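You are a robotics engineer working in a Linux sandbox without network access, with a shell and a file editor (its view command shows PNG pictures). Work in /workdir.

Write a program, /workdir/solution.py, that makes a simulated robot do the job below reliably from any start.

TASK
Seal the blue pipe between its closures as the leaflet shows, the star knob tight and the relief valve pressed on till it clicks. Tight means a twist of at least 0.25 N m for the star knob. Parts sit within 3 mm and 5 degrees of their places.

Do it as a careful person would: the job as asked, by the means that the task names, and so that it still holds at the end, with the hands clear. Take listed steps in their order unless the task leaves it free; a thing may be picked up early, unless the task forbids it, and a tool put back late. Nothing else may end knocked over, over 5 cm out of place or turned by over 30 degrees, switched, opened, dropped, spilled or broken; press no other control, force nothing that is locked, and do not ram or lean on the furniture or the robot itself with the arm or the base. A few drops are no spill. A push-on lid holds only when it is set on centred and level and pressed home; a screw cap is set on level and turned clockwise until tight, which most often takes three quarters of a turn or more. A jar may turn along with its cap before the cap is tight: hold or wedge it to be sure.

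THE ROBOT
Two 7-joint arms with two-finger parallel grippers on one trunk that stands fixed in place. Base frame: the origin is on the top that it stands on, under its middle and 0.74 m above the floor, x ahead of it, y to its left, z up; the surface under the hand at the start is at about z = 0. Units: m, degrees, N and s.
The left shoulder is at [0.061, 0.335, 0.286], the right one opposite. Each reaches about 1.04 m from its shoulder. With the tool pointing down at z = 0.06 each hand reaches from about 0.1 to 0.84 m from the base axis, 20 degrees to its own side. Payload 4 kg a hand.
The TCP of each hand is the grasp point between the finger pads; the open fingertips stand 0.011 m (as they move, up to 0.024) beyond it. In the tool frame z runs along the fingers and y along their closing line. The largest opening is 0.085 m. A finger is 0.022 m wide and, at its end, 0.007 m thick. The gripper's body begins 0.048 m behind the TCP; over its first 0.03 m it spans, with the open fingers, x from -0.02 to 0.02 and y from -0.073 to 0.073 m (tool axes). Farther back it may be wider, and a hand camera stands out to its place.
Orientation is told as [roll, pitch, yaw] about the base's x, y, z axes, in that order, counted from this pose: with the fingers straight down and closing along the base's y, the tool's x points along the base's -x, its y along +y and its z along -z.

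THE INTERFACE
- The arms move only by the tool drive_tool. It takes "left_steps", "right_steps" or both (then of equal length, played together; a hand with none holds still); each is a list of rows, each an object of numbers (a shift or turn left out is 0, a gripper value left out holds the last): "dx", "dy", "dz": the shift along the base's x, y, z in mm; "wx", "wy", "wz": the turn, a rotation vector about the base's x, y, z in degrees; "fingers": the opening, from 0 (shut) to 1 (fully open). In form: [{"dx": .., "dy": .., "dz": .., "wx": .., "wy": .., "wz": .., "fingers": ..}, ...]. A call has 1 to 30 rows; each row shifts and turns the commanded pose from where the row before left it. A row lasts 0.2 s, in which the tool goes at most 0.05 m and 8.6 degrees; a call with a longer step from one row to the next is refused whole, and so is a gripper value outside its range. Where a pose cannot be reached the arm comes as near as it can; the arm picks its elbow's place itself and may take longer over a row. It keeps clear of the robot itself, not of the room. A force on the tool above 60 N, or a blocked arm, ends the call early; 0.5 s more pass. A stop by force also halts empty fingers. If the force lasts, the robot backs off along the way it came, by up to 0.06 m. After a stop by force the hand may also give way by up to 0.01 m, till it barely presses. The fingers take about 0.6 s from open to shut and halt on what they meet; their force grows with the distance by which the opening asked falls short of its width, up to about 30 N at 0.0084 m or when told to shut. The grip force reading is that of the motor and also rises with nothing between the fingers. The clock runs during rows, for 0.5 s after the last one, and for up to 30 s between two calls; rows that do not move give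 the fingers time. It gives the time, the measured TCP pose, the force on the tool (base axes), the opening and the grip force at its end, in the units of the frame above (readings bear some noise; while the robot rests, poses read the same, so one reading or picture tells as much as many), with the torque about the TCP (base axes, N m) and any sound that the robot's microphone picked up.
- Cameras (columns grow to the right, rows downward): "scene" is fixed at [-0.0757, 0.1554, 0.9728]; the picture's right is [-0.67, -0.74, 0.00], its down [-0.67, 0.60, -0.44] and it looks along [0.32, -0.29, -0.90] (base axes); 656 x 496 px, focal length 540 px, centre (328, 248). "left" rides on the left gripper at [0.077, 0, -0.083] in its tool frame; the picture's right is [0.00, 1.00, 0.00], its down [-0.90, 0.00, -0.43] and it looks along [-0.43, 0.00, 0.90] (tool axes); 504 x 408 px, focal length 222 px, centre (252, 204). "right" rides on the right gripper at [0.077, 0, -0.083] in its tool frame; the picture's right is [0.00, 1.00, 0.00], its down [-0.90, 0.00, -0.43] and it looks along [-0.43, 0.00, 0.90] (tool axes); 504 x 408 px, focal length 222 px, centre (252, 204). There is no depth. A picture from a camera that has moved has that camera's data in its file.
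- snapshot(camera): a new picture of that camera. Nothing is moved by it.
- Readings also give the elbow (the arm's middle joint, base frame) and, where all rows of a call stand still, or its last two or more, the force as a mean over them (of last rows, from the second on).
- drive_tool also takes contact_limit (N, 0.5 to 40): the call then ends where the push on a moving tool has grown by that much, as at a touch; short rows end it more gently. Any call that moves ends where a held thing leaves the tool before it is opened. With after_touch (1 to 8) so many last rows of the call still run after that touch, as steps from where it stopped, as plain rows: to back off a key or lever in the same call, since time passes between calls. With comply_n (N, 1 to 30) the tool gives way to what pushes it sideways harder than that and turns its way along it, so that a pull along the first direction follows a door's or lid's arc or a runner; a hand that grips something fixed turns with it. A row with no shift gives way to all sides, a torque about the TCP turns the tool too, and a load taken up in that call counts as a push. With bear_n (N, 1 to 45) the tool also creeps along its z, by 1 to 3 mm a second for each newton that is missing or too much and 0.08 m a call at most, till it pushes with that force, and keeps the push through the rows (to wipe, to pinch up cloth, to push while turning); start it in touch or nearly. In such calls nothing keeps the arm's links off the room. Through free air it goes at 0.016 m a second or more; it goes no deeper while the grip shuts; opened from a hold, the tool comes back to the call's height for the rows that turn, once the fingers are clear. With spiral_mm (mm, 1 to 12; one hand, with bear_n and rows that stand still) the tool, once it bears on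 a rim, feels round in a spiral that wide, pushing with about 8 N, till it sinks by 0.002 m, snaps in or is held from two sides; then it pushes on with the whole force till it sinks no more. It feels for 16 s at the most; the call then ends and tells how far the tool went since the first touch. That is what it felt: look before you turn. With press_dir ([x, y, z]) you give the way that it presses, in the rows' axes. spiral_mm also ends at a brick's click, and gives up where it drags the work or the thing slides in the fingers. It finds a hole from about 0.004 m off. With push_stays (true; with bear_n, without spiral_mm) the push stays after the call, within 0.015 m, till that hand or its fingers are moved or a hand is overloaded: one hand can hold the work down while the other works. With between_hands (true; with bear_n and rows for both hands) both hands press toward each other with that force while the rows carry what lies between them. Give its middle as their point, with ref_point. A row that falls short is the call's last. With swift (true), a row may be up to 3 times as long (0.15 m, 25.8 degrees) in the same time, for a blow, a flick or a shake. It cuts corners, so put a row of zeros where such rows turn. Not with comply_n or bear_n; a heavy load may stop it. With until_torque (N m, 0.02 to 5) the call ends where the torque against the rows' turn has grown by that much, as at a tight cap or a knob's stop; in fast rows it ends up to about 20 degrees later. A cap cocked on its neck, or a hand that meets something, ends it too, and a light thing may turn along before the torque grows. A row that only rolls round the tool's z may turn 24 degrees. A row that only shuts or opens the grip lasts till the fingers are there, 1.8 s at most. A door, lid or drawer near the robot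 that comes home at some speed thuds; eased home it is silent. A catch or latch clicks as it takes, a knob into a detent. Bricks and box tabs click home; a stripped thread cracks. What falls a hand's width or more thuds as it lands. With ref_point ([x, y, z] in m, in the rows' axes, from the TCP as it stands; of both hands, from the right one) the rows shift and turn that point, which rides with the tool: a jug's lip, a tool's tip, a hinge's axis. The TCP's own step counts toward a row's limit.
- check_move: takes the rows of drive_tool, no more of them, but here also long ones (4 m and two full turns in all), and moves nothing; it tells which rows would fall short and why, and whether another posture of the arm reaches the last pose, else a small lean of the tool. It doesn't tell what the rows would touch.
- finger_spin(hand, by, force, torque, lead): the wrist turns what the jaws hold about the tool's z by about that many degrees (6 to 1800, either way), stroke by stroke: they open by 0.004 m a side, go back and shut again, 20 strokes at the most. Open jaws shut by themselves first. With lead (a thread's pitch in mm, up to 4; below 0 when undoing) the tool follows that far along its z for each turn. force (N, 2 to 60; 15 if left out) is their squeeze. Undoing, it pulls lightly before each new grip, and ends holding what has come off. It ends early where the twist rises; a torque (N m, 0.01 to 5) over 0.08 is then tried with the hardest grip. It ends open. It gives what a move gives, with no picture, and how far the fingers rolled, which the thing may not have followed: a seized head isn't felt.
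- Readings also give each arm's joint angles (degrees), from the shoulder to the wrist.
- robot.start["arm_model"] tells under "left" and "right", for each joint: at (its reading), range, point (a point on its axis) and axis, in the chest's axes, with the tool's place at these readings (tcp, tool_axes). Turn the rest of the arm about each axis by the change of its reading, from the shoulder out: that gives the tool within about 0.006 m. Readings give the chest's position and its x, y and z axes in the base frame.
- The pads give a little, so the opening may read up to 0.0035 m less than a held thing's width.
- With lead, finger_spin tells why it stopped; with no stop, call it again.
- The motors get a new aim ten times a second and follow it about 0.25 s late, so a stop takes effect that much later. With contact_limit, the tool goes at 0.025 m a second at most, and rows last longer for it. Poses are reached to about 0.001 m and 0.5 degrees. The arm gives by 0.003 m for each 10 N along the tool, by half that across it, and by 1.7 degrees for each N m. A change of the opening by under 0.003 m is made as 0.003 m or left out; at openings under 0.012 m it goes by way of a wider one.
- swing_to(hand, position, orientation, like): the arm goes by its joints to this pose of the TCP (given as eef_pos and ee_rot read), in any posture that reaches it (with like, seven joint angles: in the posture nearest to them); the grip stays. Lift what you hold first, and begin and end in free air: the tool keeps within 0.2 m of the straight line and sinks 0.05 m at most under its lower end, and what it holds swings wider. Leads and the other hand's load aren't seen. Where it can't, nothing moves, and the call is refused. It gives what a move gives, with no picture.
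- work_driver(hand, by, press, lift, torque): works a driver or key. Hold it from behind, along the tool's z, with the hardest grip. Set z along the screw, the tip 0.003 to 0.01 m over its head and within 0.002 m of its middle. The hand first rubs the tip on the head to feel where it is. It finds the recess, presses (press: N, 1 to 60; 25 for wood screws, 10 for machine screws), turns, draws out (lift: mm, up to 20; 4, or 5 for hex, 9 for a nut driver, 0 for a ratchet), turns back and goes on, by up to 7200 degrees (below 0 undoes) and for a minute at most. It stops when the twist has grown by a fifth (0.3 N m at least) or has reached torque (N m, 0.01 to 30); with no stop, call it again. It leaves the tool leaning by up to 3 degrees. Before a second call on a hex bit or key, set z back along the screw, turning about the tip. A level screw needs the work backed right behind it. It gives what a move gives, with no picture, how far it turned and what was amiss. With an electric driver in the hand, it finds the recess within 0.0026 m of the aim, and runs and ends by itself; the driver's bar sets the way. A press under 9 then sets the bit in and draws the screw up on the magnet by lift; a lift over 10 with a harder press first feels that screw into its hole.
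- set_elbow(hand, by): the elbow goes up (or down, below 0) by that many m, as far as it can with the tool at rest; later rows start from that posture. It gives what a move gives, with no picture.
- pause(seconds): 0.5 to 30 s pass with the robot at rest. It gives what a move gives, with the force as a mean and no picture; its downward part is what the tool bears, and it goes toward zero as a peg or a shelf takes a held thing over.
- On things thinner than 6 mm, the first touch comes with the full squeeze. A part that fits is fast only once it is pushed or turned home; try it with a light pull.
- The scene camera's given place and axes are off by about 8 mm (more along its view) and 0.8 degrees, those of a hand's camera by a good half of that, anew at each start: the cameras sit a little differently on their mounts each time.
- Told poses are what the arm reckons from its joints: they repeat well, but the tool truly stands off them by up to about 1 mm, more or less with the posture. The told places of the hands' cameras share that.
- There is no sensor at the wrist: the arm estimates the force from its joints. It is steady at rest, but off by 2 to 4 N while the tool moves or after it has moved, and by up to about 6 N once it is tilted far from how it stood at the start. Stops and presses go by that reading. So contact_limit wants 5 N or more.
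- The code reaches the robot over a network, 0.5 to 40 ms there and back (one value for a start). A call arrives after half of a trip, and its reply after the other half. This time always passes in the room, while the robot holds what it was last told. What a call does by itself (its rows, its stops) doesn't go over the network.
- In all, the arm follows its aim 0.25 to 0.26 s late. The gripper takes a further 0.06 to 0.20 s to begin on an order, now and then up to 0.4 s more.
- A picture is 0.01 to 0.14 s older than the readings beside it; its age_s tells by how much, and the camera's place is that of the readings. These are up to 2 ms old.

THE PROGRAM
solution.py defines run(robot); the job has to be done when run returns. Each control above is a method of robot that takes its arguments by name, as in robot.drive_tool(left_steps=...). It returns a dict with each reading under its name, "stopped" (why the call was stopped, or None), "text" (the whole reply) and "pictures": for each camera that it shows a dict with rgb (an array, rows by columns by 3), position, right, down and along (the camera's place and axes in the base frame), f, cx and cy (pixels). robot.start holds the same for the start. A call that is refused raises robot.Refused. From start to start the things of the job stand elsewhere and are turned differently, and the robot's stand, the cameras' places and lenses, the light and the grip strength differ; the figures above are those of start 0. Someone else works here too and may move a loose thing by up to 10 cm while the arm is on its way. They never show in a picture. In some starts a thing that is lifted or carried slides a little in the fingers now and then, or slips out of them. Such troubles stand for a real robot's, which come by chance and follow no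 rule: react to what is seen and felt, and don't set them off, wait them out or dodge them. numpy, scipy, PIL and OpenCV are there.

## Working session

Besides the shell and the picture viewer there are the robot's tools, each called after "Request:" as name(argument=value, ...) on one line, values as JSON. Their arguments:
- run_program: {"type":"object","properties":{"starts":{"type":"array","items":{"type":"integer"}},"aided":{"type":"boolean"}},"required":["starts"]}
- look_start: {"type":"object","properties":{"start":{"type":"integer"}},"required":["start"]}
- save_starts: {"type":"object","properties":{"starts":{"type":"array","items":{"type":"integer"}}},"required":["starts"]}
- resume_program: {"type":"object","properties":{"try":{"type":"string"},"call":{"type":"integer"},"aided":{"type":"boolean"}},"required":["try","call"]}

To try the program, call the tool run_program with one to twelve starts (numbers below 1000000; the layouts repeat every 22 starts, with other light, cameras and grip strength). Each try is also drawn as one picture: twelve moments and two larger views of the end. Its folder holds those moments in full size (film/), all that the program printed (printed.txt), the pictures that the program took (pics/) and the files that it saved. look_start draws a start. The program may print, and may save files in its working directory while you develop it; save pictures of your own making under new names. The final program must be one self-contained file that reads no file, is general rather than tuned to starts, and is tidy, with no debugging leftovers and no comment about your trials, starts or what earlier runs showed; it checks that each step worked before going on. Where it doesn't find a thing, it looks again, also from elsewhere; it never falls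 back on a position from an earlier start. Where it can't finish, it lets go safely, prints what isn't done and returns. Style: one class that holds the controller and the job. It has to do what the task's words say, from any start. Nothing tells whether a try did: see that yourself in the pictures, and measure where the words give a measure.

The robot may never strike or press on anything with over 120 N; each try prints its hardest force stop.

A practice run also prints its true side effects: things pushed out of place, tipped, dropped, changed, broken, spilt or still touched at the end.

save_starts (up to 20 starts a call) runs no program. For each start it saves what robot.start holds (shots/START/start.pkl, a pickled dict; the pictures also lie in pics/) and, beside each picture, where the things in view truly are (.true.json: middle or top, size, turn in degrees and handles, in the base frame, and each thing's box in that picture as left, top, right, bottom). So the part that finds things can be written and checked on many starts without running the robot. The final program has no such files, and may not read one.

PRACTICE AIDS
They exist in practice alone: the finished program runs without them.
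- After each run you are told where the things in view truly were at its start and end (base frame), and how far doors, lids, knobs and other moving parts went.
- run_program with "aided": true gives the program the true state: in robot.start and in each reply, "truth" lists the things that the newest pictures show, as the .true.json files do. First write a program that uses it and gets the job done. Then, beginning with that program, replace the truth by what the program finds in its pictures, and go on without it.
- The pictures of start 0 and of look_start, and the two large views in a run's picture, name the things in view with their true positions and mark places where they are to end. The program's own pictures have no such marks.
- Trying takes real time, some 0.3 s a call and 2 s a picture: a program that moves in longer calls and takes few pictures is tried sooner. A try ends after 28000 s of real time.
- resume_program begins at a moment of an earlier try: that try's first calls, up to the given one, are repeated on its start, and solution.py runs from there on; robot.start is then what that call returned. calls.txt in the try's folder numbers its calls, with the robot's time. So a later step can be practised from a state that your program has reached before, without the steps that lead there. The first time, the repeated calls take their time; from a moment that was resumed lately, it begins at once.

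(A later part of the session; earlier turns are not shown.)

Request:
run_program(starts=[56,73], aided=true)

```text
start 56: the program ran to its end; ended at 549 s after 229 calls; force stops 0; side effects: none; picture: runs/038_start56/film.png
truly, at the start (base frame, m): bottom closure middle [0.189, 0.069, 0.094], turned 90.0 degrees; pipe seal middle [0.014, 0.101, 0.008], turned -106.0 degrees; filler core middle [0.233, 0.279, 0.065], turned -76.0 degrees; test pipe middle [-0.037, 0.206, 0.06], turned -48.0 degrees; pipe seal middle [0.185, -0.053, 0.008], turned -97.0 degrees; top closure middle [0.042, -0.233, 0.01], turned -78.0 degrees; star knob middle [0.175, -0.165, 0.012], turned 61.0 degrees; relief valve middle [0.318, -0.186, 0.02], turned -118.0 degrees; leaflet middle [0.428, 0.105, 0.133], turned -79.0 degrees; reagent bottle middle [0.54, -0.39, 0.078], turned -105.0 degrees; core peg middle [0.233, 0.279, 0.016], turned -76.0 degrees
truly, at the end (base frame, m): bottom closure middle [0.189, 0.069, 0.094], turned 90.0 degrees; pipe seal middle [0.19, 0.047, 0.028], turned -146.0 degrees; test pipe middle [0.19, 0.047, 0.088], turned -150.0 degrees; top closure middle [0.19, 0.047, 0.162], turned -134.0 degrees; star knob middle [0.189, 0.047, 0.183], turned 38.0 degrees; relief valve middle [0.188, 0.127, 0.048], turned -133.0 degrees; leaflet middle [0.428, 0.105, 0.133], turned -79.0 degrees; core peg middle [0.233, 0.278, 0.016], turned -76.0 degrees
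 'dy': 0.7, 'dz': -2.0}  -> [185.4 124.7  99.5] [0.4, -14.9, -134.9] F [-0.7, -0.6, 1.3] w 0.0 28.9 
    535.6 r drive 1x{'dx': -0.39, 'dy': -0.5, 'dz': -2.0}  -> [185.3 124.2  99.1] [0.3, -14.8, -134.9] F [-1.0, -0.1, 3.9] w 0.0 25.8 
    536.4 r drive 1x{'dx': -0.3, 'dy': -0.06, 'dz': -2.0}  -> [185.3 124.2  99. ] [0.3, -14.7, -134.8] F [-1.1, -0.2, 6.5] w 0.0 26.3 
    537.1 r drive 1x{'dx': -0.32, 'dy': -0.1, 'dz': -2.0}  -> [185.1 124.6  98.8] [0.3, -14.6, -134.9] F [-0.1, -0.3, 9.9] w 0.0 25.7 
    537.8 r drive 1x{'dx': -0.16, 'dy': -0.53, 'dz': -2.0}  -> [185.1 124.9  98.4] [0.2, -14.4, -134.9] F [0.1, -0.1, 13.1] w 0.0 26.0 
    538.5 r drive 1x{'dx': -0.2, 'dy': -0.92, 'dz': -2.0}  -> [185.5 124.7  98. ] [0.2, -14.3, -134.8] F [-0.2, 0.3, 16.8] w 0.0 26.0 
    539.2 r drive 1x{'dx': -0.62, 'dy': -0.76, 'dz': -2.0}  -> [184.6 124.6  97.4] [0.3, -14.0, -134.9] F [0.1, -0.2, 19.9] w 0.0 25.9 
    539.9 r drive 1x{'dx': 0.15, 'dy': -0.72, 'dz': -2.0}  -> [184.8 123.5  93.6] [0.2, -14.0, -134.9] F [-0.4, 1.0, 14.9] w 0.0 26.0 ['heard: snap']
    540.6 r drive 1x{'dx': -0.02, 'dy': 0.35, 'dz': -2.0}  -> [185.  123.8  93.5] [0.3, -13.9, -134.9] F [0.4, -0.7, 19.6] w 0.0 25.8 
    541.3 r drive 1x{'dx': -0.28, 'dy': 0.05, 'dz': -2.0}  -> [185.  123.8  93.5] [0.3, -13.9, -134.9] F [0.1, -2.0, 23.6] w 0.0 25.9 
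    542.4 r drive 3x{'dx': 0.53, 'dy': 1.15, 'dz': 8.0}  -> [185.3 123.8 105.6] [0.5, -14.6, -135.0] F [-1.1, 0.0, -1.0] w 0.0 28.6 
    543.1 r drive 1x{'dx': -0.26, 'dy': 0.43, 'dz': 23.41, 'wx': -0.21, 'wy': 0.35, 'wz': 0.07}  -> [184.5 125.3 129.8] [0.1, -15.0, -134.9] F [-1.3, 0.1, -2.7] w 0.0 28.8 
    543.9 r drive 1x{'dx': 0.54, 'dy': -1.07, 'dz': -0.79, 'wx': -0.2, 'wy': -0.21, 'wz': 0.08}  -> [185.2 124.2 128.5] [0.9, -15.0, -135.1] F [-1.5, 0.4, -1.8] w 0.0 28.8 
      joints [ 69.6  42.   -2.   81.1  -4.7  70.9 -24.1]
    545.2 r drive 1x{'fingers': 1.0}  -> [185.4 124.  128.3] [0.9, -15.0, -135.1] F [-1.5, 0.3, -1.8] w 85.3 0.1 
   LOOK 65 right 0.0s plate q0.62 s0.75 u1.9 [189.6  68.9] yaw90.6 e[ 0.6 -0.1 -0.5]
         peg[232. 278.] p0 q0.90 l0.15 u2.3
      SEAT relief valve foot 28.6 (rest 33.5, home 28.0) q0.77 s1.00 [-0.1  0.6] tilt 0  e[0.8 0.4 0.6]
    547.1 r drive 7x{'dz': 17.2}  -> [184.8 124.  249.3] [0.9, -15.0, -135.1] F [-1.8, -0.5, -1.4] w 85.3 0.1 
    548.5 r swing_to dev1 -> [287.9  67.6 371.8] [-0.2, -0.1, -145.8] F [-1.3, 0.5, -1.1] w 85.3 0.1 
The pipe is sealed, the star knob is tight and the relief valve is on.

start 73: the program ran to its end; ended at 413 s after 224 calls; force stops 0; side effects: none; picture: runs/038_start73/film.png
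truly, at the start (base frame, m): bottom closure middle [0.157, -0.199, 0.094], turned -91.0 degrees; pipe seal middle [0.042, -0.111, 0.008], turned -60.0 degrees; filler core middle [0.191, 0.059, 0.065], turned -129.0 degrees; test pipe middle [0.174, -0.045, 0.06], turned 45.0 degrees; pipe seal middle [0.008, -0.227, 0.008], turned -100.0 degrees; star knob middle [0.269, -0.273, 0.012], turned -147.0 degrees; relief valve middle [0.198, -0.394, 0.011], turned -70.0 degrees; leaflet middle [0.464, -0.266, 0.133], turned -102.0 degrees; reagent bottle middle [0.54, -0.59, 0.078], turned -105.0 degrees; core peg middle [0.191, 0.059, 0.016], turned -129.0 degrees; retain box middle [0.54, -0.77, 0.038], turned -93.0 degrees
truly, at the end (base frame, m): bottom closure middle [0.157, -0.199, 0.094], turned -91.0 degrees; pipe seal middle [0.158, -0.177, 0.028], turned 99.0 degrees; test pipe middle [0.157, -0.177, 0.088], turned 31.0 degrees; pipe seal middle [0.158, -0.177, 0.148], turned 116.0 degrees; top closure middle [0.059, -0.438, 0.01], turned -87.0 degrees; star knob middle [0.269, -0.273, 0.012], turned -147.0 degrees; relief valve middle [0.198, -0.394, 0.011], turned -70.0 degrees
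15 u2.3 | *valve[ 197. -393.] p89 q0.83 l0.15 u2.1 e[-0.5  0.6  0.2] T90 | *seal[-123.   13.] p90 q0.31 l0.04 u1.9 e[-281.2  189.9   -8. ]
STEP upper seal 402.7
  PLAN upper seal [-123.2   12.9   20. ] none None
Setback: no hand gets to the upper seal
   LOOK 91 scene 0.9s plate q0.70 s0.83 u40.8 [ 146.2 -176.8] yaw-91.0 e[-10.8  22.2  -0.5]
         *knob[ 269. -273.] p0 q0.92 l0.15 u1.8 e[-0.4 -0.5 -0.5] | *peg[191.  59.] p0 q0.89 l0.15 u3.5 | closure[  58. -438.] p0 q0.87 l0.15 u2.3 | *valve[ 197. -393.] p89 q0.83 l0.15 u2.1 e[-0.5  0.6  0.2] T90 | *seal[-123.   13.] p90 q0.31 l0.04 u1.9 e[-281.2  189.9   -8. ]
STEP upper seal 402.7
  PLAN upper seal [-123.2   12.9   20. ] none None
Setback: no hand gets to the upper seal
   LOOK 92 scene 1.3s plate q0.72 s0.83 u40.8 [ 146.1 -176.8] yaw-90.9 e[-10.9  22.2  -0.5]
         *knob[ 269. -273.] p0 q0.92 l0.15 u1.8 e[-0.4 -0.5 -0.5] | *peg[191.  59.] p0 q0.89 l0.15 u3.5 | closure[  58. -438.] p0 q0.87 l0.15 u2.3 | *valve[ 197. -393.] p89 q0.83 l0.15 u2.1 e[-0.5  0.6  0.2] T90 | *seal[-123.   13.] p90 q0.31 l0.04 u1.9 e[-281.2  189.9   -8. ]
STEP upper seal 402.7
  PLAN upper seal [-123.2   12.9   20. ] none None
Setback: no hand gets to the upper seal
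   LOOK 93 scene 1.2s plate q0.72 s0.83 u40.8 [ 146.1 -176.8] yaw-91.0 e[-10.9  22.2  -0.5]
         *knob[ 269. -273.] p0 q0.92 l0.15 u1.8 e[-0.4 -0.5 -0.5] | *peg[191.  59.] p0 q0.89 l0.15 u3.5 | closure[  58. -438.] p0 q0.87 l0.15 u2.3 | *valve[ 197. -393.] p89 q0.83 l0.15 u2.1 e[-0.5  0.6  0.2] T90 | *seal[-123.   13.] p90 q0.31 l0.04 u1.9 e[-281.2  189.9   -8. ]
STEP upper seal 402.7
  PLAN upper seal [-123.2   12.9   20. ] none None
Setback: no hand gets to the upper seal
   LOOK 94 scene 1.2s plate q0.71 s0.83 u40.8 [ 146.2 -176.8] yaw-91.0 e[-10.8  22.2  -0.5]
         *knob[ 269. -273.] p0 q0.92 l0.15 u1.8 e[-0.4 -0.5 -0.5] | *peg[191.  59.] p0 q0.89 l0.15 u3.5 | closure[  58. -438.] p0 q0.87 l0.15 u2.3 | *valve[ 197. -393.] p89 q0.83 l0.15 u2.1 e[-0.5  0.6  0.2] T90 | *seal[-123.   13.] p90 q0.31 l0.04 u1.9 e[-281.2  189.9   -8. ]
   LOOK 95 scene 1.1s plate q0.71 s0.83 u40.8 [ 146.1 -176.8] yaw-91.0 e[-10.9  22.2  -0.5]
         *knob[ 269. -273.] p0 q0.92 l0.15 u1.8 e[-0.4 -0.5 -0.5] | *peg[191.  59.] p0 q0.89 l0.15 u3.5 | closure[  58. -438.] p0 q0.87 l0.15 u2.3 | *valve[ 197. -393.] p89 q0.83 l0.15 u2.1 e[-0.5  0.6  0.2] T90 | *seal[-123.   13.] p90 q0.31 l0.04 u1.9 e[-281.2  189.9   -8. ]
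Not done: upper seal, top closure, star knob, relief valve
```

```bash
cd /workdir; grep -n "Setback\|SEAT\|ADOPT\|STEP\|PLAN" runs/038_start73/printed.txt | cut -c1-220 | head -60; echo; grep -n "Setback\|SEAT\|ADOPT\|STEP\|PLAN" runs/038_start56/printed.txt | cut -c1-220
```

```text
30:STEP lower seal 28.4
31:  PLAN lower seal [  40.9 -111.2    8. ] left cost 3.30 pick 1.43 drop 0.55 tilt 38 slant 38 [ 94.7  62.5 -28.5  77.6  44.7  85.4  12.6]
75:      SEAT lower seal foot 18.7 (rest 20.0, home 20.0) q0.79 s0.50 [-2.8 -0.7] tilt 1  e[-4.1 -1.4 -1.3]
77:STEP filler core 100.1
78:  PLAN filler core [195.4  56.1  65. ] left cost 1.24 pick 0.13 drop 0.45 tilt 15 slant 15 [ 51.1  21.7   0.  119.8 -15.5  49.1 -39.8]
112:      SEAT filler core foot 21.5 (rest 20.0, home 20.0) q0.57 s1.00 [-0.3 -0.5] tilt 2  e[-0.4 -0.8  1.5]
114:STEP pipe 141.4
115:  PLAN pipe [175. -44.  60.] left cost 0.77 pick 0.06 drop 0.54 tilt 0 slant 0 [  72.7   25.5    0.   112.5   -0.    41.9 -102.7]
153:      SEAT pipe foot 27.1 (rest 28.0, home 28.0) q0.73 s1.00 [0.1 0.4] tilt 2  e[ 1.2  0.  -0.9]
155:STEP upper seal 181.2
156:  PLAN upper seal [   8.2 -226.4    8. ] left cost 2.15 pick 0.83 drop 0.22 tilt 30 slant 30 [ 95.6  58.6 -29.8  82.1  61.8  67.8  43.5]
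197:Setback: the upper seal is not on its post
202:STEP upper seal 230.2
311:  PLAN upper seal [-126.4  745.    20. ] left cost 3.27 pick 0.87 drop 0.25 tilt 25 slant 65 [ -95.5   59.6   29.2   71.9  -16.5   77.5 -151.8]
316:Setback: the seal is not where it was
319:STEP upper seal 384.8
339:  PLAN upper seal [-123.2   12.9   20. ] none None
340:Setback: no hand gets to the upper seal
343:STEP upper seal 402.7
344:  PLAN upper seal [-123.2   12.9   20. ] none None
345:Setback: no hand gets to the upper seal
348:STEP upper seal 402.7
349:  PLAN upper seal [-123.2   12.9   20. ] none None
350:Setback: no hand gets to the upper seal
353:STEP upper seal 402.7
354:  PLAN upper seal [-123.2   12.9   20. ] none None
355:Setback: no hand gets to the upper seal
358:STEP upper seal 402.7
359:  PLAN upper seal [-123.2   12.9   20. ] none None
360:Setback: no hand gets to the upper seal
363:STEP upper seal 402.7
364:  PLAN upper seal [-123.2   12.9   20. ] none None
365:Setback: no hand gets to the upper seal

15:STEP lower seal 10.3
16:  PLAN lower seal [ 12.4 100.8   8. ] right cost 3.17 pick 1.41 drop 0.54 tilt 38 slant 38 [ 60.5  60.2 -29.2  84.8  -4.4  63.9 -49. ]
65:      SEAT lower seal foot 20.2 (rest 20.0, home 20.0) q0.78 s0.55 [-0.5  0.6] tilt 1  e[ 0.1 -0.4  0.2]
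67:STEP filler core 84.2
68:  PLAN filler core [231.5 278.9  65. ] right cost 1.28 pick 0.07 drop 0.47 tilt 15 slant 15 [71.7 42.5 -0.  79.1 -6.6 44.3 22.4]
105:      SEAT filler core foot 21.1 (rest 20.0, home 20.0) q0.76 s1.00 [ 0.1 -0.8] tilt 1  e[-0.4  0.2  1.1]
107:STEP pipe 127.6
108:  PLAN pipe [-36.  206.4  60. ] right cost 1.16 pick 0.20 drop 0.32 tilt 15 slant 15 [99.  33.3 -0.1 99.6 -2.8 32.2  8.1]
147:      SEAT pipe foot 26.9 (rest 28.0, home 28.0) q0.79 s1.00 [0.4 0.1] tilt 1  e[ 0.5  0.  -1.1]
149:STEP upper seal 174.3
150:  PLAN upper seal [185.6 -52.7   8. ] left cost 1.20 pick 0.27 drop 0.26 tilt 15 slant 15 [74.7 44.3  0.  99.5  5.1 50.8 11.6]
190:      SEAT upper seal foot 139.5 (rest 140.0, home 140.0) q0.56 s1.00 [0.5 0.3] tilt 1  e[-0.6 -0.5 -0.5]
192:STEP top closure 217.8
193:  PLAN top closure [  41.1 -234.9   10. ] left cost 2.18 pick 0.80 drop 0.17 tilt 38 slant 38 [  62.2   52.2  -32.6  119.6  -19.3  -23.6 -130.4]
234:      SEAT top closure foot 151.5 (rest 152.0, home 152.0) q0.54 s1.00 [ 0.3 -0. ] tilt 0  e[-1.7  0.  -0.5]
236:STEP star knob 261.0
237:  PLAN star knob [ 175.5 -164.    11.5] left cost 0.53 pick 0.06 drop 0.16 tilt 0 slant 0 [ 76.7  45.7  -0.   93.3   0.   41.  -47.4]
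269:      SEAT star knob foot 180.0 (rest 179.0, home 172.0) q0.85 s1.00 [-0. -0.] tilt 0  e[ 0.6 -0.4  0.5]
277:      SEAT star knob foot 172.5 (rest 179.0, home 172.0) q0.81 s1.00 [-0.2 -0.2] tilt 0  e[-0.5  0.1  1. ]
279:STEP relief valve 487.6
280:  PLAN relief valve [ 318.7 -186.5   20. ] right cost 1.65 pick 0.17 drop 0.65 tilt 15 slant 15 [ 35.3  33.8   0.  121.1   9.8  39.2  16.3]
316:      SEAT relief valve foot 33.5 (rest 33.5, home 28.0) q0.79 s1.00 [ 0.3 -0.1] tilt 0  e[0.6 0.1 0.5]
340:      SEAT relief valve foot 28.6 (rest 33.5, home 28.0) q0.77 s1.00 [-0.1  0.6] tilt 0  e[0.8 0.4 0.6]
```

```bash
cd /workdir; cat runs/037_start73/calls.txt | awk '{printf "%s %s %s; ", $1,$2,$4}' | cut -c1-6000; ls runs/037_start73/pics | head -0
```

```text
1 6.5 swing_to; 2 9.0 swing_to; 3 11.3 swing_to; 4 11.3 snapshot; 5 14.0 swing_to; 6 14.0 snapshot; 7 15.1 snapshot; 8 20.1 swing_to; 9 20.1 snapshot; 10 21.2 snapshot; 11 23.5 swing_to; 12 25.0 swing_to; 13 27.0 swing_to; 14 29.7 swing_to; 15 29.7 snapshot; 16 30.5 snapshot; 17 32.9 drive_tool; 18 34.0 swing_to; 19 36.3 swing_to; 20 38.2 swing_to; 21 38.2 snapshot; 22 40.6 drive_tool; 23 40.6 snapshot; 24 43.0 drive_tool; 25 44.2 drive_tool; 26 44.2 snapshot; 27 47.7 drive_tool; 28 47.8 snapshot; 29 49.4 drive_tool; 30 52.5 drive_tool; 31 52.5 snapshot; 32 56.7 swing_to; 33 60.9 swing_to; 34 60.9 snapshot; 35 64.4 drive_tool; 36 64.4 snapshot; 37 72.0 drive_tool; 38 72.0 snapshot; 39 72.9 drive_tool; 40 75.0 drive_tool; 41 92.1 drive_tool; 42 93.5 drive_tool; 43 93.5 snapshot; 44 96.4 drive_tool; 45 101.2 swing_to; 46 102.3 drive_tool; 47 104.4 swing_to; 48 104.5 snapshot; 49 106.9 drive_tool; 50 107.0 snapshot; 51 108.9 drive_tool; 52 110.0 drive_tool; 53 110.1 snapshot; 54 113.6 drive_tool; 55 113.6 snapshot; 56 115.2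 drive_tool; 57 118.1 drive_tool; 58 118.1 snapshot; 59 123.7 swing_to; 60 123.7 snapshot; 61 126.4 drive_tool; 62 126.4 snapshot; 63 133.5 drive_tool; 64 133.5 snapshot; 65 136.2 drive_tool; 66 137.1 drive_tool; 67 137.1 snapshot; 68 139.2 drive_tool; 69 143.7 drive_tool; 70 145.7 swing_to; 71 145.7 snapshot; 72 147.6 drive_tool; 73 147.6 snapshot; 74 149.1 drive_tool; 75 150.4 drive_tool; 76 150.4 snapshot; 77 153.7 drive_tool; 78 153.7 snapshot; 79 155.9 drive_tool; 80 159.0 drive_tool; 81 159.1 snapshot; 82 161.4 swing_to; 83 161.4 snapshot; 84 164.0 drive_tool; 85 164.1 snapshot; 86 171.1 drive_tool; 87 171.1 snapshot; 88 173.6 drive_tool; 89 174.5 drive_tool; 90 174.6 snapshot; 91 176.6 drive_tool; 92 178.8 swing_to; 93 179.9 drive_tool; 94 182.6 swing_to; 95 182.7 snapshot; 96 183.5 snapshot; 97 187.1 swing_to; 98 187.9 drive_tool; 99 191.2 swing_to; 100 195.9 swing_to; 101 200.2 swing_to; 102 201.6 swing_to; 103 201.6 snapshot; 104 203.8 drive_tool; 105 203.8 snapshot; 106 205.5 drive_tool; 107 205.5 snapshot; 108 209.4 swing_to; 109 210.2 drive_tool; 110 211.9 swing_to; 111 211.9 snapshot; 112 212.4 snapshot; 113 216.1 swing_to; 114 216.8 drive_tool; 115 218.5 swing_to; 116 220.3 swing_to; 117 223.6 swing_to; 118 225.2 swing_to; 119 227.9 swing_to; 120 227.9 snapshot; 121 229.7 drive_tool; 122 229.7 snapshot; 123 231.2 drive_tool; 124 232.4 drive_tool; 125 232.4 snapshot; 126 235.7 drive_tool; 127 235.7 snapshot; 128 237.2 drive_tool; 129 240.4 drive_tool; 130 240.4 snapshot; 131 242.6 swing_to; 132 243.8 drive_tool; 133 243.8 snapshot; 134 245.6 swing_to; 135 249.9 swing_to; 136 249.9 snapshot; 137 250.6 snapshot; 138 254.4 swing_to; 139 258.3 swing_to; 140 262.3 swing_to; 141 262.3 snapshot; 142 263.0 snapshot; 143 269.3 swing_to; 144 269.3 snapshot; 145 269.8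 snapshot; 146 275.1 swing_to; 147 279.0 swing_to; 148 279.0 snapshot; 149 279.9 snapshot; 150 283.3 swing_to; 151 283.3 snapshot; 152 283.6 snapshot; 153 289.5 swing_to; 154 289.5 snapshot; 155 290.0 snapshot; 156 295.7 swing_to; 157 295.7 snapshot; 158 296.1 snapshot; 159 301.5 swing_to; 160 305.1 swing_to; 161 305.1 snapshot; 162 305.7 snapshot; 163 310.2 swing_to; 164 313.4 swing_to; 165 316.3 swing_to; 166 316.3 snapshot; 167 321.4 swing_to; 168 321.4 snapshot; 169 322.1 snapshot; 170 327.8 swing_to; 171 332.0 swing_to; 172 332.1 snapshot; 173 334.9 swing_to; 174 334.9 snapshot; 175 335.4 snapshot; 176 341.1 swing_to; 177 341.2 snapshot; 178 341.3 snapshot; 179 345.6 swing_to; 180 345.7 snapshot; 181 346.3 snapshot; 182 351.2 swing_to; 183 354.8 swing_to; 184 354.8 snapshot; 185 355.2 snapshot; 186 358.4 swing_to; 187 360.3 swing_to; 188 360.4 snapshot; 189 360.7 snapshot; 190 364.3 swing_to; 191 366.9 swing_to; 192 367.0 snapshot; 193 367.5 snapshot; 194 373.0 swing_to; 195 377.4 swing_to; 196 377.4 snapshot; 197 377.9 snapshot; 198 378.9 snapshot; 199 383.5 swing_to; 200 383.6 snapshot; 201 384.0 snapshot; 202 389.5 swing_to; 203 393.3 swing_to; 204 393.3 snapshot; 205 393.9 snapshot; 206 399.1 swing_to; 207 403.1 swing_to; 208 403.1 snapshot; 209 406.7 swing_to; 210 410.6 swing_to; 211 414.5 swing_to; 212 418.6 swing_to; 213 422.6 swing_to; 214 422.6 snapshot; 215 423.1 snapshot; 216 428.1 swing_to; 217 428.1 snapshot; 218 428.4 snapshot; 219 433.2 swing_to; 220 433.2 snapshot; 221 433.5 snapshot; 222 437.2 swing_to; 223 439.9 swing_to; 224 440.0 snapshot; 225 440.2 snapshot; 226 444.1 swing_to; 227 444.1 snapshot; 228 444.3 snapshot; 229 448.4 swing_to; 230 451.7 swing_to; 231 451.7 snapshot; 232 452.1 snapshot; 233 455.8 swing_to; 234 455.8 snapshot; 235 456.2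 snapshot; 236 462.1 swing_to; 237 462.2 snapshot; 238 463.8 swing_to; 239 465.4 swing_to; 240 466.7 swing_to; 241 466.7 snapshot; 242 467.0 snapshot; 243 471.8 swing_to; 244 475.5 swing_to; 245 479.2 swing_to; 246 482.9 swing_to; 247 482.9 snapshot; 248 483.3 snapshot; 249 487.3 swing_to; 250 490.4 swing_to; 251 490.4 snapshot; 252 491.0 snapshot; 253 496.6 swing_to; 254 496.6 snapshot; 255 496.9 snapshot; 256 500.5 swing_to; 257 502.5 swing_to; 258 506.3 swing_to; 259 506.3 snapshot; 260 506.7 snapshot; 261 511.4 swing_to; 262 511.4 snapshot; 263 511.8 snapshot; 264 518.0 swing_to; 265 523.2 swing_to; 266 523.2 snapshot; 267 523.5 snapshot; 268 524.9 snapshot; 269 528.7 swing_to; 270 528.8 snapshot; 271 529.2 snapshot; 272 533.5 swing_to; 273 536.7 swing_to; 274 539.8 swing_to; 275 542.9 swing_to; 276 543.0 snapshot; 277 543.5 snapshot; 278 548.0 swing_to; 279 548.0 snapshot; 280 548.3 snapshot; 281 551.7 swing_to; 282 553.6 swing_to; 283 553.6 snapshot; 284 553.9 snapshot; 285 558.6 swing_to; 286 562.1 swing_to; 287 562.1 snapshot; 288 562.4 snapshot; 289 566.9 swing_to; 290 569.5 swing_to; 291 571.7 swing_to; 292 574.0 swing_to; 293 575.7 swing_to; 294 577.6 swing_to; 295 577.6 snapshot; 296 577.8 snapshot; 297 582.9 swing_to; 298 582.9 snapshot; 299 583.6 snapshot; 300 586.2 swing_to; 301 587.9 swing_to; 302 589.2 swing_to; 303 591.2 sw
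```

```bash
cd /workdir; sed -n 155,203p runs/038_start73/printed.txt | cut -c1-260; ls runs/038_start73/pics | sed -n 1,400p | grep png | tr '\n' ' ' | cut -c1-1500; cat dev/off.py
```

```text
STEP upper seal 181.2
  PLAN upper seal [   8.2 -226.4    8. ] left cost 2.15 pick 0.83 drop 0.22 tilt 30 slant 30 [ 95.6  58.6 -29.8  82.1  61.8  67.8  43.5]
    183.8 r swing_to dev1 -> [ 422.7 -328.4  512.4] [-5.1, -11.3, 24.9] F [0.1, 0.4, 2.4] w 85.3 0.0 
    185.0 l drive 1x{'fingers': 1.0}  -> [ 158.1 -177.5  256.8] [-0.2, 0.0, -164.5] F [0.8, 0.0, -0.9] w 85.3 0.1 
    189.8 l swing_to dev1 -> [ 39.8 -81.1 294.2] [-21.7, -11.1, 81.4] F [2.5, 1.5, -0.6] w 85.3 0.0 
    194.1 l swing_to dev0 -> [ -11.5 -219.   254.6] [-4.7, -23.6, -2.6] F [1.9, -0.1, -0.1] w 85.3 0.1 
    195.4 l swing_to dev1 -> [   4.  -225.2  269.2] [-0.2, -30.0, -14.7] F [0.8, 0.9, -1.0] w 85.3 0.2 
   LOOK 35 left 0.3s plate q0.59 s0.94 u2.5 [ 156.6 -199.5] yaw-90.4 e[-0.4 -0.5 -0.5]
         *knob[ 268. -274.] p0 q0.92 l0.15 u1.4 e[-0.6 -0.6 -0.5] | *closure[  58. -437.] p0 q0.92 l0.15 u2.1 e[-1.1  1.4 -0. ] | *seal[   8. -227.] p180 q0.89 l0.15 u1.5 e[-0.1 -0.4 -0. ] | valve[ 198. -394.] p89 q0.86 l0.15 u2.2 | *peg[191.  59.] p0 q0.80 l0
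    197.1 l drive 4x{'dx': -0.04, 'dy': -0.28, 'dz': -23.74, 'wx': 0.04, 'wy': -0.01, 'wz': -0.05}  -> [   4.5 -226.   173.6] [0.0, -30.1, -15.1] F [1.4, -1.0, 0.7] w 85.3 0.1 
   LOOK 36 left 0.3s plate q0.61 s0.94 u2.6 [ 155.9 -199.4] yaw-90.7 e[-1.1 -0.4 -0.5]
         *knob[ 268. -274.] p0 q0.92 l0.15 u1.4 e[-0.6 -0.6 -0.5] | *closure[  58. -437.] p0 q0.92 l0.15 u2.1 e[-1.1  1.4 -0. ] | valve[ 198. -394.] p89 q0.86 l0.15 u2.2 | *seal[   8. -227.] p180 q0.84 l0.15 u1.3 e[-0.2 -0.1 -0. ] | *peg[191.  59.] p0 q0.80 l0
    198.3 l drive 1x{'fingers': 0.68}  -> [   4.3 -226.1  173.9] [0.0, -30.0, -15.2] F [1.9, 0.6, -0.2] w 58.3 0.0 
    199.4 l drive 3x{'dx': -0.18, 'dy': 0.04, 'dz': -26.55, 'wz': 0.07}  -> [   3.5 -226.5   95.3] [0.2, -30.1, -15.2] F [2.1, 0.5, -0.1] w 58.3 0.1 
   LOOK 37 left 0.4s plate q0.55 s0.71 u4.7 [ 156.2 -199.4] yaw-90.8 e[-0.8 -0.4 -0.5]
         *knob[ 268. -274.] p0 q0.92 l0.15 u1.4 e[-0.6 -0.6 -0.5] | *closure[  58. -437.] p0 q0.92 l0.15 u2.1 e[-1.1  1.4 -0. ] | valve[ 198. -394.] p89 q0.86 l0.15 u2.2 | peg[191.  59.] p0 q0.80 l0.15 u2.0 | *seal[   8. -227.] p180 q0.78 l0.15 u1.2 e[-0.3 -0.
    202.8 l drive 3x{'dx': 0.04, 'dy': 0.15, 'dz': -20.35, 'wx': -0.05, 'wy': 0.05, 'wz': 0.03} {'contact_limit': 12} -> [   3.6 -226.    34.1] [0.2, -30.0, -15.2] F [1.9, 0.8, 1.2] w 58.3 0.0 
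   LOOK 38 left 0.5s noplate [(0.44, 0.41)]
         *knob[ 268. -274.] p0 q0.92 l0.15 u1.4 e[-0.6 -0.6 -0.5] | *closure[  58. -437.] p0 q0.92 l0.15 u2.1 e[-1.1  1.4 -0. ] | *seal[   7. -227.] p180 q0.91 l0.15 u2.0 e[-0.6 -0.1 -0. ] | valve[ 198. -394.] p89 q0.86 l0.15 u2.2 | peg[191.  59.] p0 q0.80 l0.
      joints [ 96.4  58.3 -28.2  82.   60.6  67.1  44.3]
    204.4 l drive 1x{'fingers': 0.39}  -> [   3.5 -226.1   34.6] [0.1, -29.9, -15.1] F [1.5, 0.6, 1.7] w 32.7 5.0 
    207.5 l drive 13x{'dz': 19.02}  -> [   3.7 -225.7  281.3] [0.1, -29.8, -15.2] F [0.7, -0.6, -1.6] w 32.4 4.5 
   LOOK 39 left 0.3s plate q0.60 s0.94 u2.5 [ 156.1 -199.4] yaw-90.7 e[-0.9 -0.4 -0.5] | HELD q[0.9, 0.9, 0.9, 0.12, 0.92, 0.56, 0.63] s0.80 d[-0.1 -0.  -0. ] r[-0.  0.  0.] e[-0.3  0.2 -0.2] now e[-0.4  0.3 -0.3]
    210.9 l swing_to dev1 -> [ -15.4 -192.6  284.3] [-8.6, -6.3, 29.6] F [1.0, -1.7, -0.3] w 32.4 4.8 
    213.5 l swing_to dev3 -> [  20.5 -104.4  306.9] [2.2, 8.1, 57.8] F [0.0, 0.2, -1.4] w 32.4 5.2 
    218.0 l swing_to dev1 -> [ 260.  -216.5  308.4] [11.7, -31.6, -162.1] F [-0.9, -1.4, -1.0] w 32.4 4.7 
    219.2 l swing_to dev2 -> [ 161.5 -176.3  269.2] [0.1, -29.8, -165.1] F [0.0, 0.1, 1.0] w 32.4 4.4 
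   LOOK 40 left 0.3s plate q0.68 s0.84 u1.9 [ 157.2 -199.4] yaw-90.9 e[ 0.2 -0.4 -0.5] | HELD q[0.83, 0.83, 0.16, 0.18, 0.43, 0.43, 0.3] s0.80 d[-0.  0.  0.] r[-0.  0.  0.] e[ 0.6 -0.4 -0.4] T179 now e[ 0.6 -0.4 -0.4] T179
      joints [ 42.5  37.9 -35.6  74.4  -9.   74.9 -84.6]
    221.6 l drive 8x{'dy': -0.01, 'dz': -4.95, 'wy': 0.03} {'contact_limit': 8} -> [ 162.4 -176.6  229.4] [0.0, -30.3, -165.1] F [-1.3, -0.1, 1.4] w 32.4 4.7 
      foot 194.8 (rest 140.0)
   LOOK 41 left 0.3s plate q0.63 s0.88 u1.7 [ 157.6 -199.4] yaw-90.7 e[ 0.6 -0.4 -0.5] | HELD q[0.75, 0.74, 0.76, 0.23, 0.76, 0.35, 0.44] s0.80 d[-0.  0. -0.] r[ 0.  0. -0.] e[ 0.3 -0.7 -0.2] T179 now e[ 0.3 -0.7 -0.2] T179
      joints [ 42.1  40.4 -35.   78.3  -8.9  69.5 -82.3]
    223.7 l drive 6x{'dx': -0.09, 'dy': 0.04, 'dz': -4.97, 'wx': 0.01, 'wy': -0.05} {'contact_limit': 8} -> [ 161.7 -175.9  199. ] [-0.1, -29.8, -165.1] F [-0.3, -0.5, 1.6] w 38.3 20.2 
      foot 164.4 (rest 140.0)
   LOOK 42 left 0.2s plate q0.60 s0.74 u1.9 [ 157.3 -199.5] yaw-90.6 e[ 0.3 -0.5 -0.5] | HELD q[0.53, 0.54, 0.54, 0.27, 0.55, 0.54, 0.29] s0.81 d[-0.3 -0.1 -0.2] r[-0.1 -0.1  0.1] e[-0.4  0.2 -0.3] T179 now e[-0.2  0.1 -0.6] T179
      joints [ 42.6  42.1 -34.2  80.9  -8.3  65.4 -81.2]
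    226.2 l drive 8x{'dx': -0.03, 'dy': -0.07, 'dz': -4.55, 'wx': -0.02, 'wy': 0.02} {'contact_limit': 10} -> [ 160.9 -177.4  174.1] [0.0, -29.8, -165.1] F [-1.4, 0.2, 0.2] w 39.2 21.9 ["stopped in row 8 (left hand): the force on the tool changed by as much as
      foot 139.5 (rest 140.0)
    227.3 l drive 1x{'fingers': 0.61}  -> [ 161.9 -177.   174. ] [0.0, -30.3, -165.1] F [0.3, -0.9, 0.8] w 52.4 0.2 
   LOOK 43 left 0.4s plate q0.56 s0.95 u1.4 [ 156.3 -199.6] yaw-90.7 e[-0.7 -0.6 -0.5]
         knob[ 268. -274.] p0 q0.92 l0.15 u1.4 | *closure[  58. -437.] p0 q0.92 l0.15 u2.1 e[-1.1  1.4 -0. ] | *valve[ 198. -394.] p89 q0.84 l0.15 u2.4 e[-0.1  0.3  0.2] T90 | peg[191.  59.] p0 q0.80 l0.15 u2.0
Setback: the upper seal is not on its post
    228.7 l drive 1x{'fingers': 0.68}  -> [ 161.9 -177.   174.1] [0.0, -30.3, -165.1] F [0.4, -0.8, 0.8] w 58.3 0.0 
    230.2 l drive 5x{'dz': 16.37}  -> [ 161.1 -176.8  256.2] [0.2, -30.2, -165.1] F [-2.1, 0.4, -0.5] w 58.3 0.1 
   LOOK 44 scene 1.6s plate q0.70 s0.83 u40.8 [ 146.1 -176.9] yaw-91.1 e[-10.9  22.1  -0.5]
         *knob[ 268. -274.] p0 q0.92 l0.15 u1.4 e[-0.6 -0.6 -0.5] | closure[  58. -437.] p0 q0.92 l0.15 u2.1 | *valve[ 198. -394.] p89 q0.84 l0.15 u2.4 e[-0.1  0.3  0.2] T90 | *peg[191.  59.] p0 q0.80 l0.15 u2.0
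STEP upper seal 230.2
    233.2 r swing_to dev6 -> [ 410.8 -422.2  512.1] [-5.4, -11.5, 10.1] F [-1.3, 1.5, 1.2] w 85.3 0.1 
000_left.png 000_right.png 000_scene.png 005_left.png 008_left.png 009_scene.png 011_left.png 012_scene.png 018_right.png 019_scene.png 025_left.png 028_left.png 031_left.png 034_left.png 037_left.png 044_left.png 048_left.png 052_left.png 058_left.png 063_left.png 065_left.png 069_left.png 071_left.png 075_left.png 078_left.png 080_left.png 083_left.png 086_left.png 092_left.png 094_left.png 097_left.png 100_left.png 103_left.png 105_left.png 108_left.png 110_left.png 116_left.png 124_left.png 126_left.png 129_left.png 132_left.png 135_left.png 141_left.png 143_left.png 145_left.png 149_left.png 152_scene.png 155_left.png 156_scene.png 161_left.png 162_scene.png 165_right.png 171_right.png 172_scene.png 176_left.png 177_scene.png 179_left.png 180_scene.png 182_right.png 183_scene.png 186_right.png 187_scene.png 189_left.png 190_scene.png 193_right.png 194_scene.png 197_left.png 198_scene.png 201_left.png 202_scene.png 205_right.png 206_scene.png 211_right.png 212_scene.png 214_left.png 215_scene.png 217_right.png 218_scene.png 221_right.png 222_scene.png 225_left.png 226_scene.png 229_left.png 230_scene.png 232_left.png 233_scene.png 235_left.png 236_scene.png 239_left.png 240_scene.png 242_left.png 243_scene.png 244_scene.png 245_scene.png 246_scene.png 247_scene.png 248_scene.png 249_scene.png 
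import sys,pickle,glob,numpy as np,cv2,time
sys.path.insert(0,'/workdir/dev')
from data import RUNS,load
def build(*names):
    g={}; src=''.join(open('/workdir/src/%s.py'%n).read() for n in names); open('/tmp/built.py','w').write(src); exec(compile(src,'/tmp/built.py','exec'),g); return g
class Fake:
    class Refused(Exception): pass
    def __init__(s,start): s.start=start
np.set_printoptions(precision=2,suppress=True,linewidth=200)
NAMES={'seal':'pipe seal','filler core':'filler core','pipe':'test pipe','top closure':'top closure','star knob':'star knob','relief valve':'relief valve'}
```

```bash
cd /workdir; python3 -c "
import cv2,numpy as np
a=[cv2.imread('runs/038_start73/pics/%s_left.png'%n) for n in ('143','145','149')]
cv2.imwrite('/tmp/v.png',np.hstack([cv2.resize(x[130:330,152:352],None,fx=2.6,fy=2.6,interpolation=cv2.INTER_CUBIC) for x in a]))"
```

```text
(no output)
```

View /tmp/v.png

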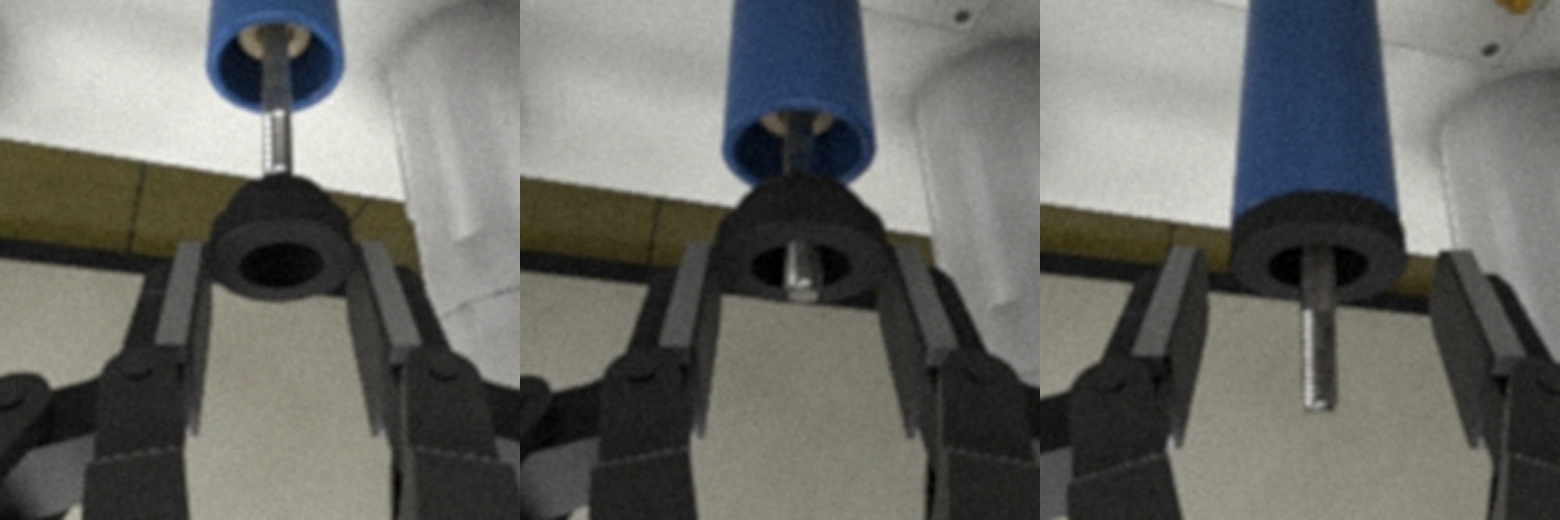

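```bash
cd /workdir; sed -n 15,66p runs/038_start56/printed.txt | grep -v '^         ' | cut -c1-230; ls runs/037_start56/pics | grep png | tr '\n' ' '; python3 -c "
import cv2,numpy as np
a=[cv2.imread(n) for n in ('runs/037_start56/pics/021_right.png','runs/037_start56/pics/024_right.png','runs/037_start56/pics/045_left.png','runs/037_start56/pics/048_left.png','runs/037_start73/pics/127_left.png','runs/037_start73/pics/130_left.png')]
a=[cv2.resize(x[150:350,152:352],None,fx=2.5,fy=2.5,interpolation=cv2.INTER_CUBIC) for x in a]
cv2.imwrite('/tmp/v.png',np.vstack([np.hstack(a[0::2]),np.hstack(a[1::2])]))"
```

```text
STEP lower seal 10.3
  PLAN lower seal [ 12.4 100.8   8. ] right cost 3.17 pick 1.41 drop 0.54 tilt 38 slant 38 [ 60.5  60.2 -29.2  84.8  -4.4  63.9 -49. ]
     13.8 l swing_to dev0 -> [358.5 163.4 511.7] [-3.6, -9.8, -41.3] F [2.1, 0.2, 1.2] w 85.3 0.1 
     15.9 l swing_to dev4 -> [191.6  88.1 786.9] [24.7, -51.0, -91.2] F [2.2, -0.2, 3.2] w 85.3 0.0 
     16.7 l swing_to dev6 -> [205.6  75.1 776.2] [23.5, -48.5, -90.4] F [0.6, 2.0, 3.7] w 85.3 0.1 
     17.4 r drive 1x{'fingers': 1.0}  -> [ 137.5 -134.7  276.4] [0.0, 45.0, 41.2] F [-0.1, -1.8, 0.2] w 85.3 0.0 
     20.7 r swing_to dev0 -> [123.  -70.4 273.6] [-33.3, 28.7, -15.5] F [-1.0, -2.0, 0.1] w 85.3 0.0 
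     23.9 r swing_to dev1 -> [ 98.9  -8.  271.8] [-41.1, -0.2, -54.8] F [-0.1, -1.8, 0.3] w 85.3 0.1 
     27.2 r swing_to dev0 -> [ 64.5  50.5 269.4] [-30.0, -26.8, -95.0] F [-0.7, -1.6, 0.0] w 85.3 0.2 
     30.5 r swing_to dev1 -> [ 19.7 105.1 268.5] [-0.4, -38.0, -149.7] F [0.2, -2.6, -0.2] w 85.3 0.1 
   LOOK 3 right 0.5s noplate [(0.0, 0.0)]
     32.4 r drive 4x{'dx': 0.51, 'dy': 0.07, 'dz': -23.74, 'wx': -0.07, 'wy': -0.04, 'wz': -0.01}  -> [ 20.8 105.2 173.2] [0.5, -38.1, -150.1] F [-0.6, -1.8, 0.4] w 85.3 0.1 
   LOOK 4 right 0.5s noplate [(0.0, 0.0)]
     34.0 r drive 1x{'fingers': 0.58}  -> [ 21.  105.3 173.5] [0.5, -38.0, -150.1] F [-0.9, -2.0, 0.3] w 49.3 0.1 
     35.2 r drive 3x{'dx': 0.23, 'dy': 0.05, 'dz': -26.66, 'wx': 0.11, 'wy': 0.07, 'wz': -0.07}  -> [ 22.3 105.7  93.6] [0.1, -37.8, -150.3] F [-0.8, -2.6, 0.5] w 49.3 0.1 
   LOOK 5 right 0.3s noplate [(0.0, 0.0)]
     38.4 r drive 3x{'dx': -0.49, 'dy': -0.33, 'dz': -20.02, 'wx': -0.01, 'wy': 0.07, 'wz': 0.08} {'contact_limit': 12} -> [ 20.  103.9  33.4] [-0.1, -38.2, -150.1] F [0.2, -2.1, 0.5] w 49.3 0.1 
   LOOK 6 right 0.2s noplate [(0.0, 0.0)]
     39.3 r drive 1x{'dx': 0.84, 'dy': 0.81, 'dz': 0.13, 'wx': 0.03, 'wy': -0.21, 'wz': 0.16}  -> [ 21.5 105.2  33.6] [-0.1, -38.2, -150.1] F [-0.7, -2.2, 0.5] w 49.3 0.0 
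     40.0 r drive 1x{'dx': -0.66, 'dy': -0.49, 'dz': -0.07, 'wx': 0.03, 'wy': -0.21, 'wz': 0.16}  -> [ 20.3 105.3  33.6] [0.2, -37.7, -149.8] F [0.1, -2.4, -0.1] w 49.3 0.1 
     40.7 r drive 1x{'dx': 0.54, 'dy': -0.59, 'dz': -0.07, 'wx': -0.01, 'wy': 0.34, 'wz': -0.32}  -> [ 21.4 104.2  33.6] [-0.1, -38.2, -150.1] F [-0.2, -1.9, 0.1] w 49.3 0.1 
      joints [ 60.3  60.2 -29.   84.8  -4.6  64.  -48.6]
     41.6 r drive 1x{'fingers': 0.29}  -> [ 21.5 104.4  34. ] [-0.1, -38.2, -150.1] F [0.1, -1.9, 1.4] w 25.5 4.2 
     44.7 r drive 13x{'dz': 19.02}  -> [ 20.7 104.5 280.8] [-0.2, -38.0, -150.1] F [-0.8, -2.7, -1.7] w 25.5 3.7 
   LOOK 7 right 0.4s noplate [(0.0, 0.0)] | HELD q[0.6, 0.65, 0.09, 0.13, 0.52, 0.52, 0.45] s0.81 d[ 0.  0. -0.] r[ 0.2  0.1 -0.2] e[ 0.5  0.4 -0.2] now e[ 0.5  0.4 -0.2]
     47.4 r swing_to dev1 -> [168.5  61.6 272.1] [-0.8, -40.5, 173.1] F [-1.7, 0.1, -0.7] w 25.5 4.0 
     48.3 r swing_to dev0 -> [196.6  44.8 269. ] [0.0, -38.2, 164.9] F [-1.9, -0.1, -0.8] w 25.5 4.3 
   LOOK 8 right 0.3s plate q0.82 s0.76 u2.0 [189.9  68.1] yaw90.6 e[ 0.9 -0.9 -0.5] | HELD q[0.81, 0.91, 0.18, 0.17, 0.92, 0.92, 0.57] s0.79 d[ 0.1 -0.  -0.2] r[ 0.   1.4 -0. ] e[ 0.7 -0.   0.1] now e[ 0.5 -0.  -0. ]
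     49.4 r drive 1x{'dx': 1.52, 'dy': -0.85, 'dz': 0.03, 'wx': -0.05, 'wy': -0.19}  -> [198.3  44.5 269.2] [-0.1, -38.1, 165.0] F [-1.2, -0.5, -1.3] w 25.5 4.7 
      joints [ 20.4  30.9 -37.9  92.3 -17.9  76.3 -65. ]
     51.7 r drive 9x{'dx': -0.02, 'dy': -0.06, 'dz': -4.46, 'wx': -0.01, 'wy': -0.01} {'contact_limit': 8} -> [198.2  43.1 228. ] [-0.2, -37.7, 165.1] F [0.1, -1.6, -1.4] w 25.5 4.3 
      foot 193.9 (rest 20.0)
   LOOK 9 right 0.6s plate q0.72 s0.82 u1.7 [189.4  68.9] yaw90.7 e[ 0.4 -0.1 -0.5] | HELD q[0.72, 0.81, 0.13, 0.15, 0.82, 0.83, 0.53] s0.79 d[ 0.1 -0.  -0.2] r[ 0.   1.4 -0. ] e[0.5 0.3 0.1] T1 now e[ 0.3  0.3 -0.1] T1
     53.0 r drive 1x{'dx': -0.57, 'dy': 1.7, 'dz': -0.04, 'wx': -0.08, 'wy': 0.33}  -> [197.1  45.  228.3] [0.6, -38.0, 164.6] F [0.1, -2.4, -2.2] w 25.5 3.9 
     53.7 r drive 1x{'dx': 0.53, 'dy': -0.2, 'dz': -0.34, 'wx': 0.46, 'wy': -0.12, 'wz': 0.01}  -> [198.   44.8 228.2] [-0.1, -38.1, 165.0] F [-0.6, -2.0, -2.0] w 25.5 4.1 
      joints [ 21.3  34.1 -36.8  95.9 -17.   70.3 -62.6]
     60.2 r drive 30x{'dx': -0.01, 'dz': -4.97} {'contact_limit': 8} -> [197.7  44.7  78.2] [0.0, -38.1, 165.0] F [0.9, -0.3, 0.4] w 30.3 20.0 
      foot 44.2 (rest 20.0)
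   LOOK 10 right 0.5s plate q0.63 s0.75 u2.2 [187.3  69.3] yaw90.1 e[-1.7  0.3 -0.5] | HELD q[0.73, 0.83, 0.16, 0.11, 0.85, 0.85, 0.54] s0.81 d[ 0.   0.  -0.4] r[ 0.   1.5 -0. ] e[-0.1 -0.2 -0.5] now e[-0.4 -0.1 -0.8]
      joints [ 24.1  49.5 -32.7 103.4 -13.1  50.  -55.6]
     62.9 r drive 8x{'dx': -0.01, 'dy': 0.01, 'dz': -4.52, 'wy': -0.01} {'contact_limit': 10} -> [197.8  44.6  53.9] [0.0, -38.2, 165.0] F [0.3, -2.0, 1.1] w 30.3 19.6 ["stopped in row 8 (right hand): the force on the tool changed
      foot 19.9 (rest 20.0)
     80.0 r drive 2x{} {'bear_n': 10, 'spiral_mm': 3, 'press_dir': [0, 0, -1]} -> [197.6  46.   53.2] [-0.1, -39.4, 169.1] F [-4.8, -8.4, 7.0] w 30.3 19.5 ['the right tool went since the first touch: [0.0, 0.0014, -0.0007]']
     81.3 r drive 1x{'fingers': 0.51}  -> [197.6  45.9  53.1] [-0.1, -39.4, 169.1] F [-1.7, -0.7, -0.5] w 43.5 0.0 
   LOOK 11 right 0.2s plate q0.55 s0.72 u3.6 [186.4  69.2] yaw90.0 e[-2.6  0.2 -0.5]
      SEAT lower seal foot 20.2 (rest 20.0, home 20.0) q0.78 s0.55 [-0.5  0.6] tilt 1  e[ 0.1 -0.4  0.2]
     84.2 r drive 11x{'dz': 18.61}  -> [200.7  50.  255.9] [-0.9, -38.8, 169.1] F [0.6, -1.9, 0.3] w 43.5 0.1 
000_left.png 000_right.png 000_scene.png 002_left.png 007_right.png 018_right.png 021_right.png 024_right.png 027_right.png 030_right.png 034_scene.png 039_right.png 040_scene.png 048_left.png 051_left.png 054_left.png 057_left.png 060_left.png 073_scene.png 074_scene.png 075_scene.png 076_scene.png 077_scene.png 078_scene.png 079_scene.png 080_scene.png [ WARN:0@0.024] global loadsave.cpp:275 findDecoder imread_('runs/037_start56/pics/045_left.png'): can't open/read file: check file path/integrity
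[ WARN:0@0.031] global loadsave.cpp:275 findDecoder imread_('runs/037_start73/pics/127_left.png'): can't open/read file: check file path/integrity
[ WARN:0@0.031] global loadsave.cpp:275 findDecoder imread_('runs/037_start73/pics/130_left.png'): can't open/read file: check file path/integrity
Traceback (most recent call last):
  File "<string>", line 4, in <module>
    a=[cv2.resize(x[150:350,152:352],None,fx=2.5,fy=2.5,interpolation=cv2.INTER_CUBIC) for x in a]
                  ~^^^^^^^^^^^^^^^^^
TypeError: 'NoneType' object is not subscriptable
```

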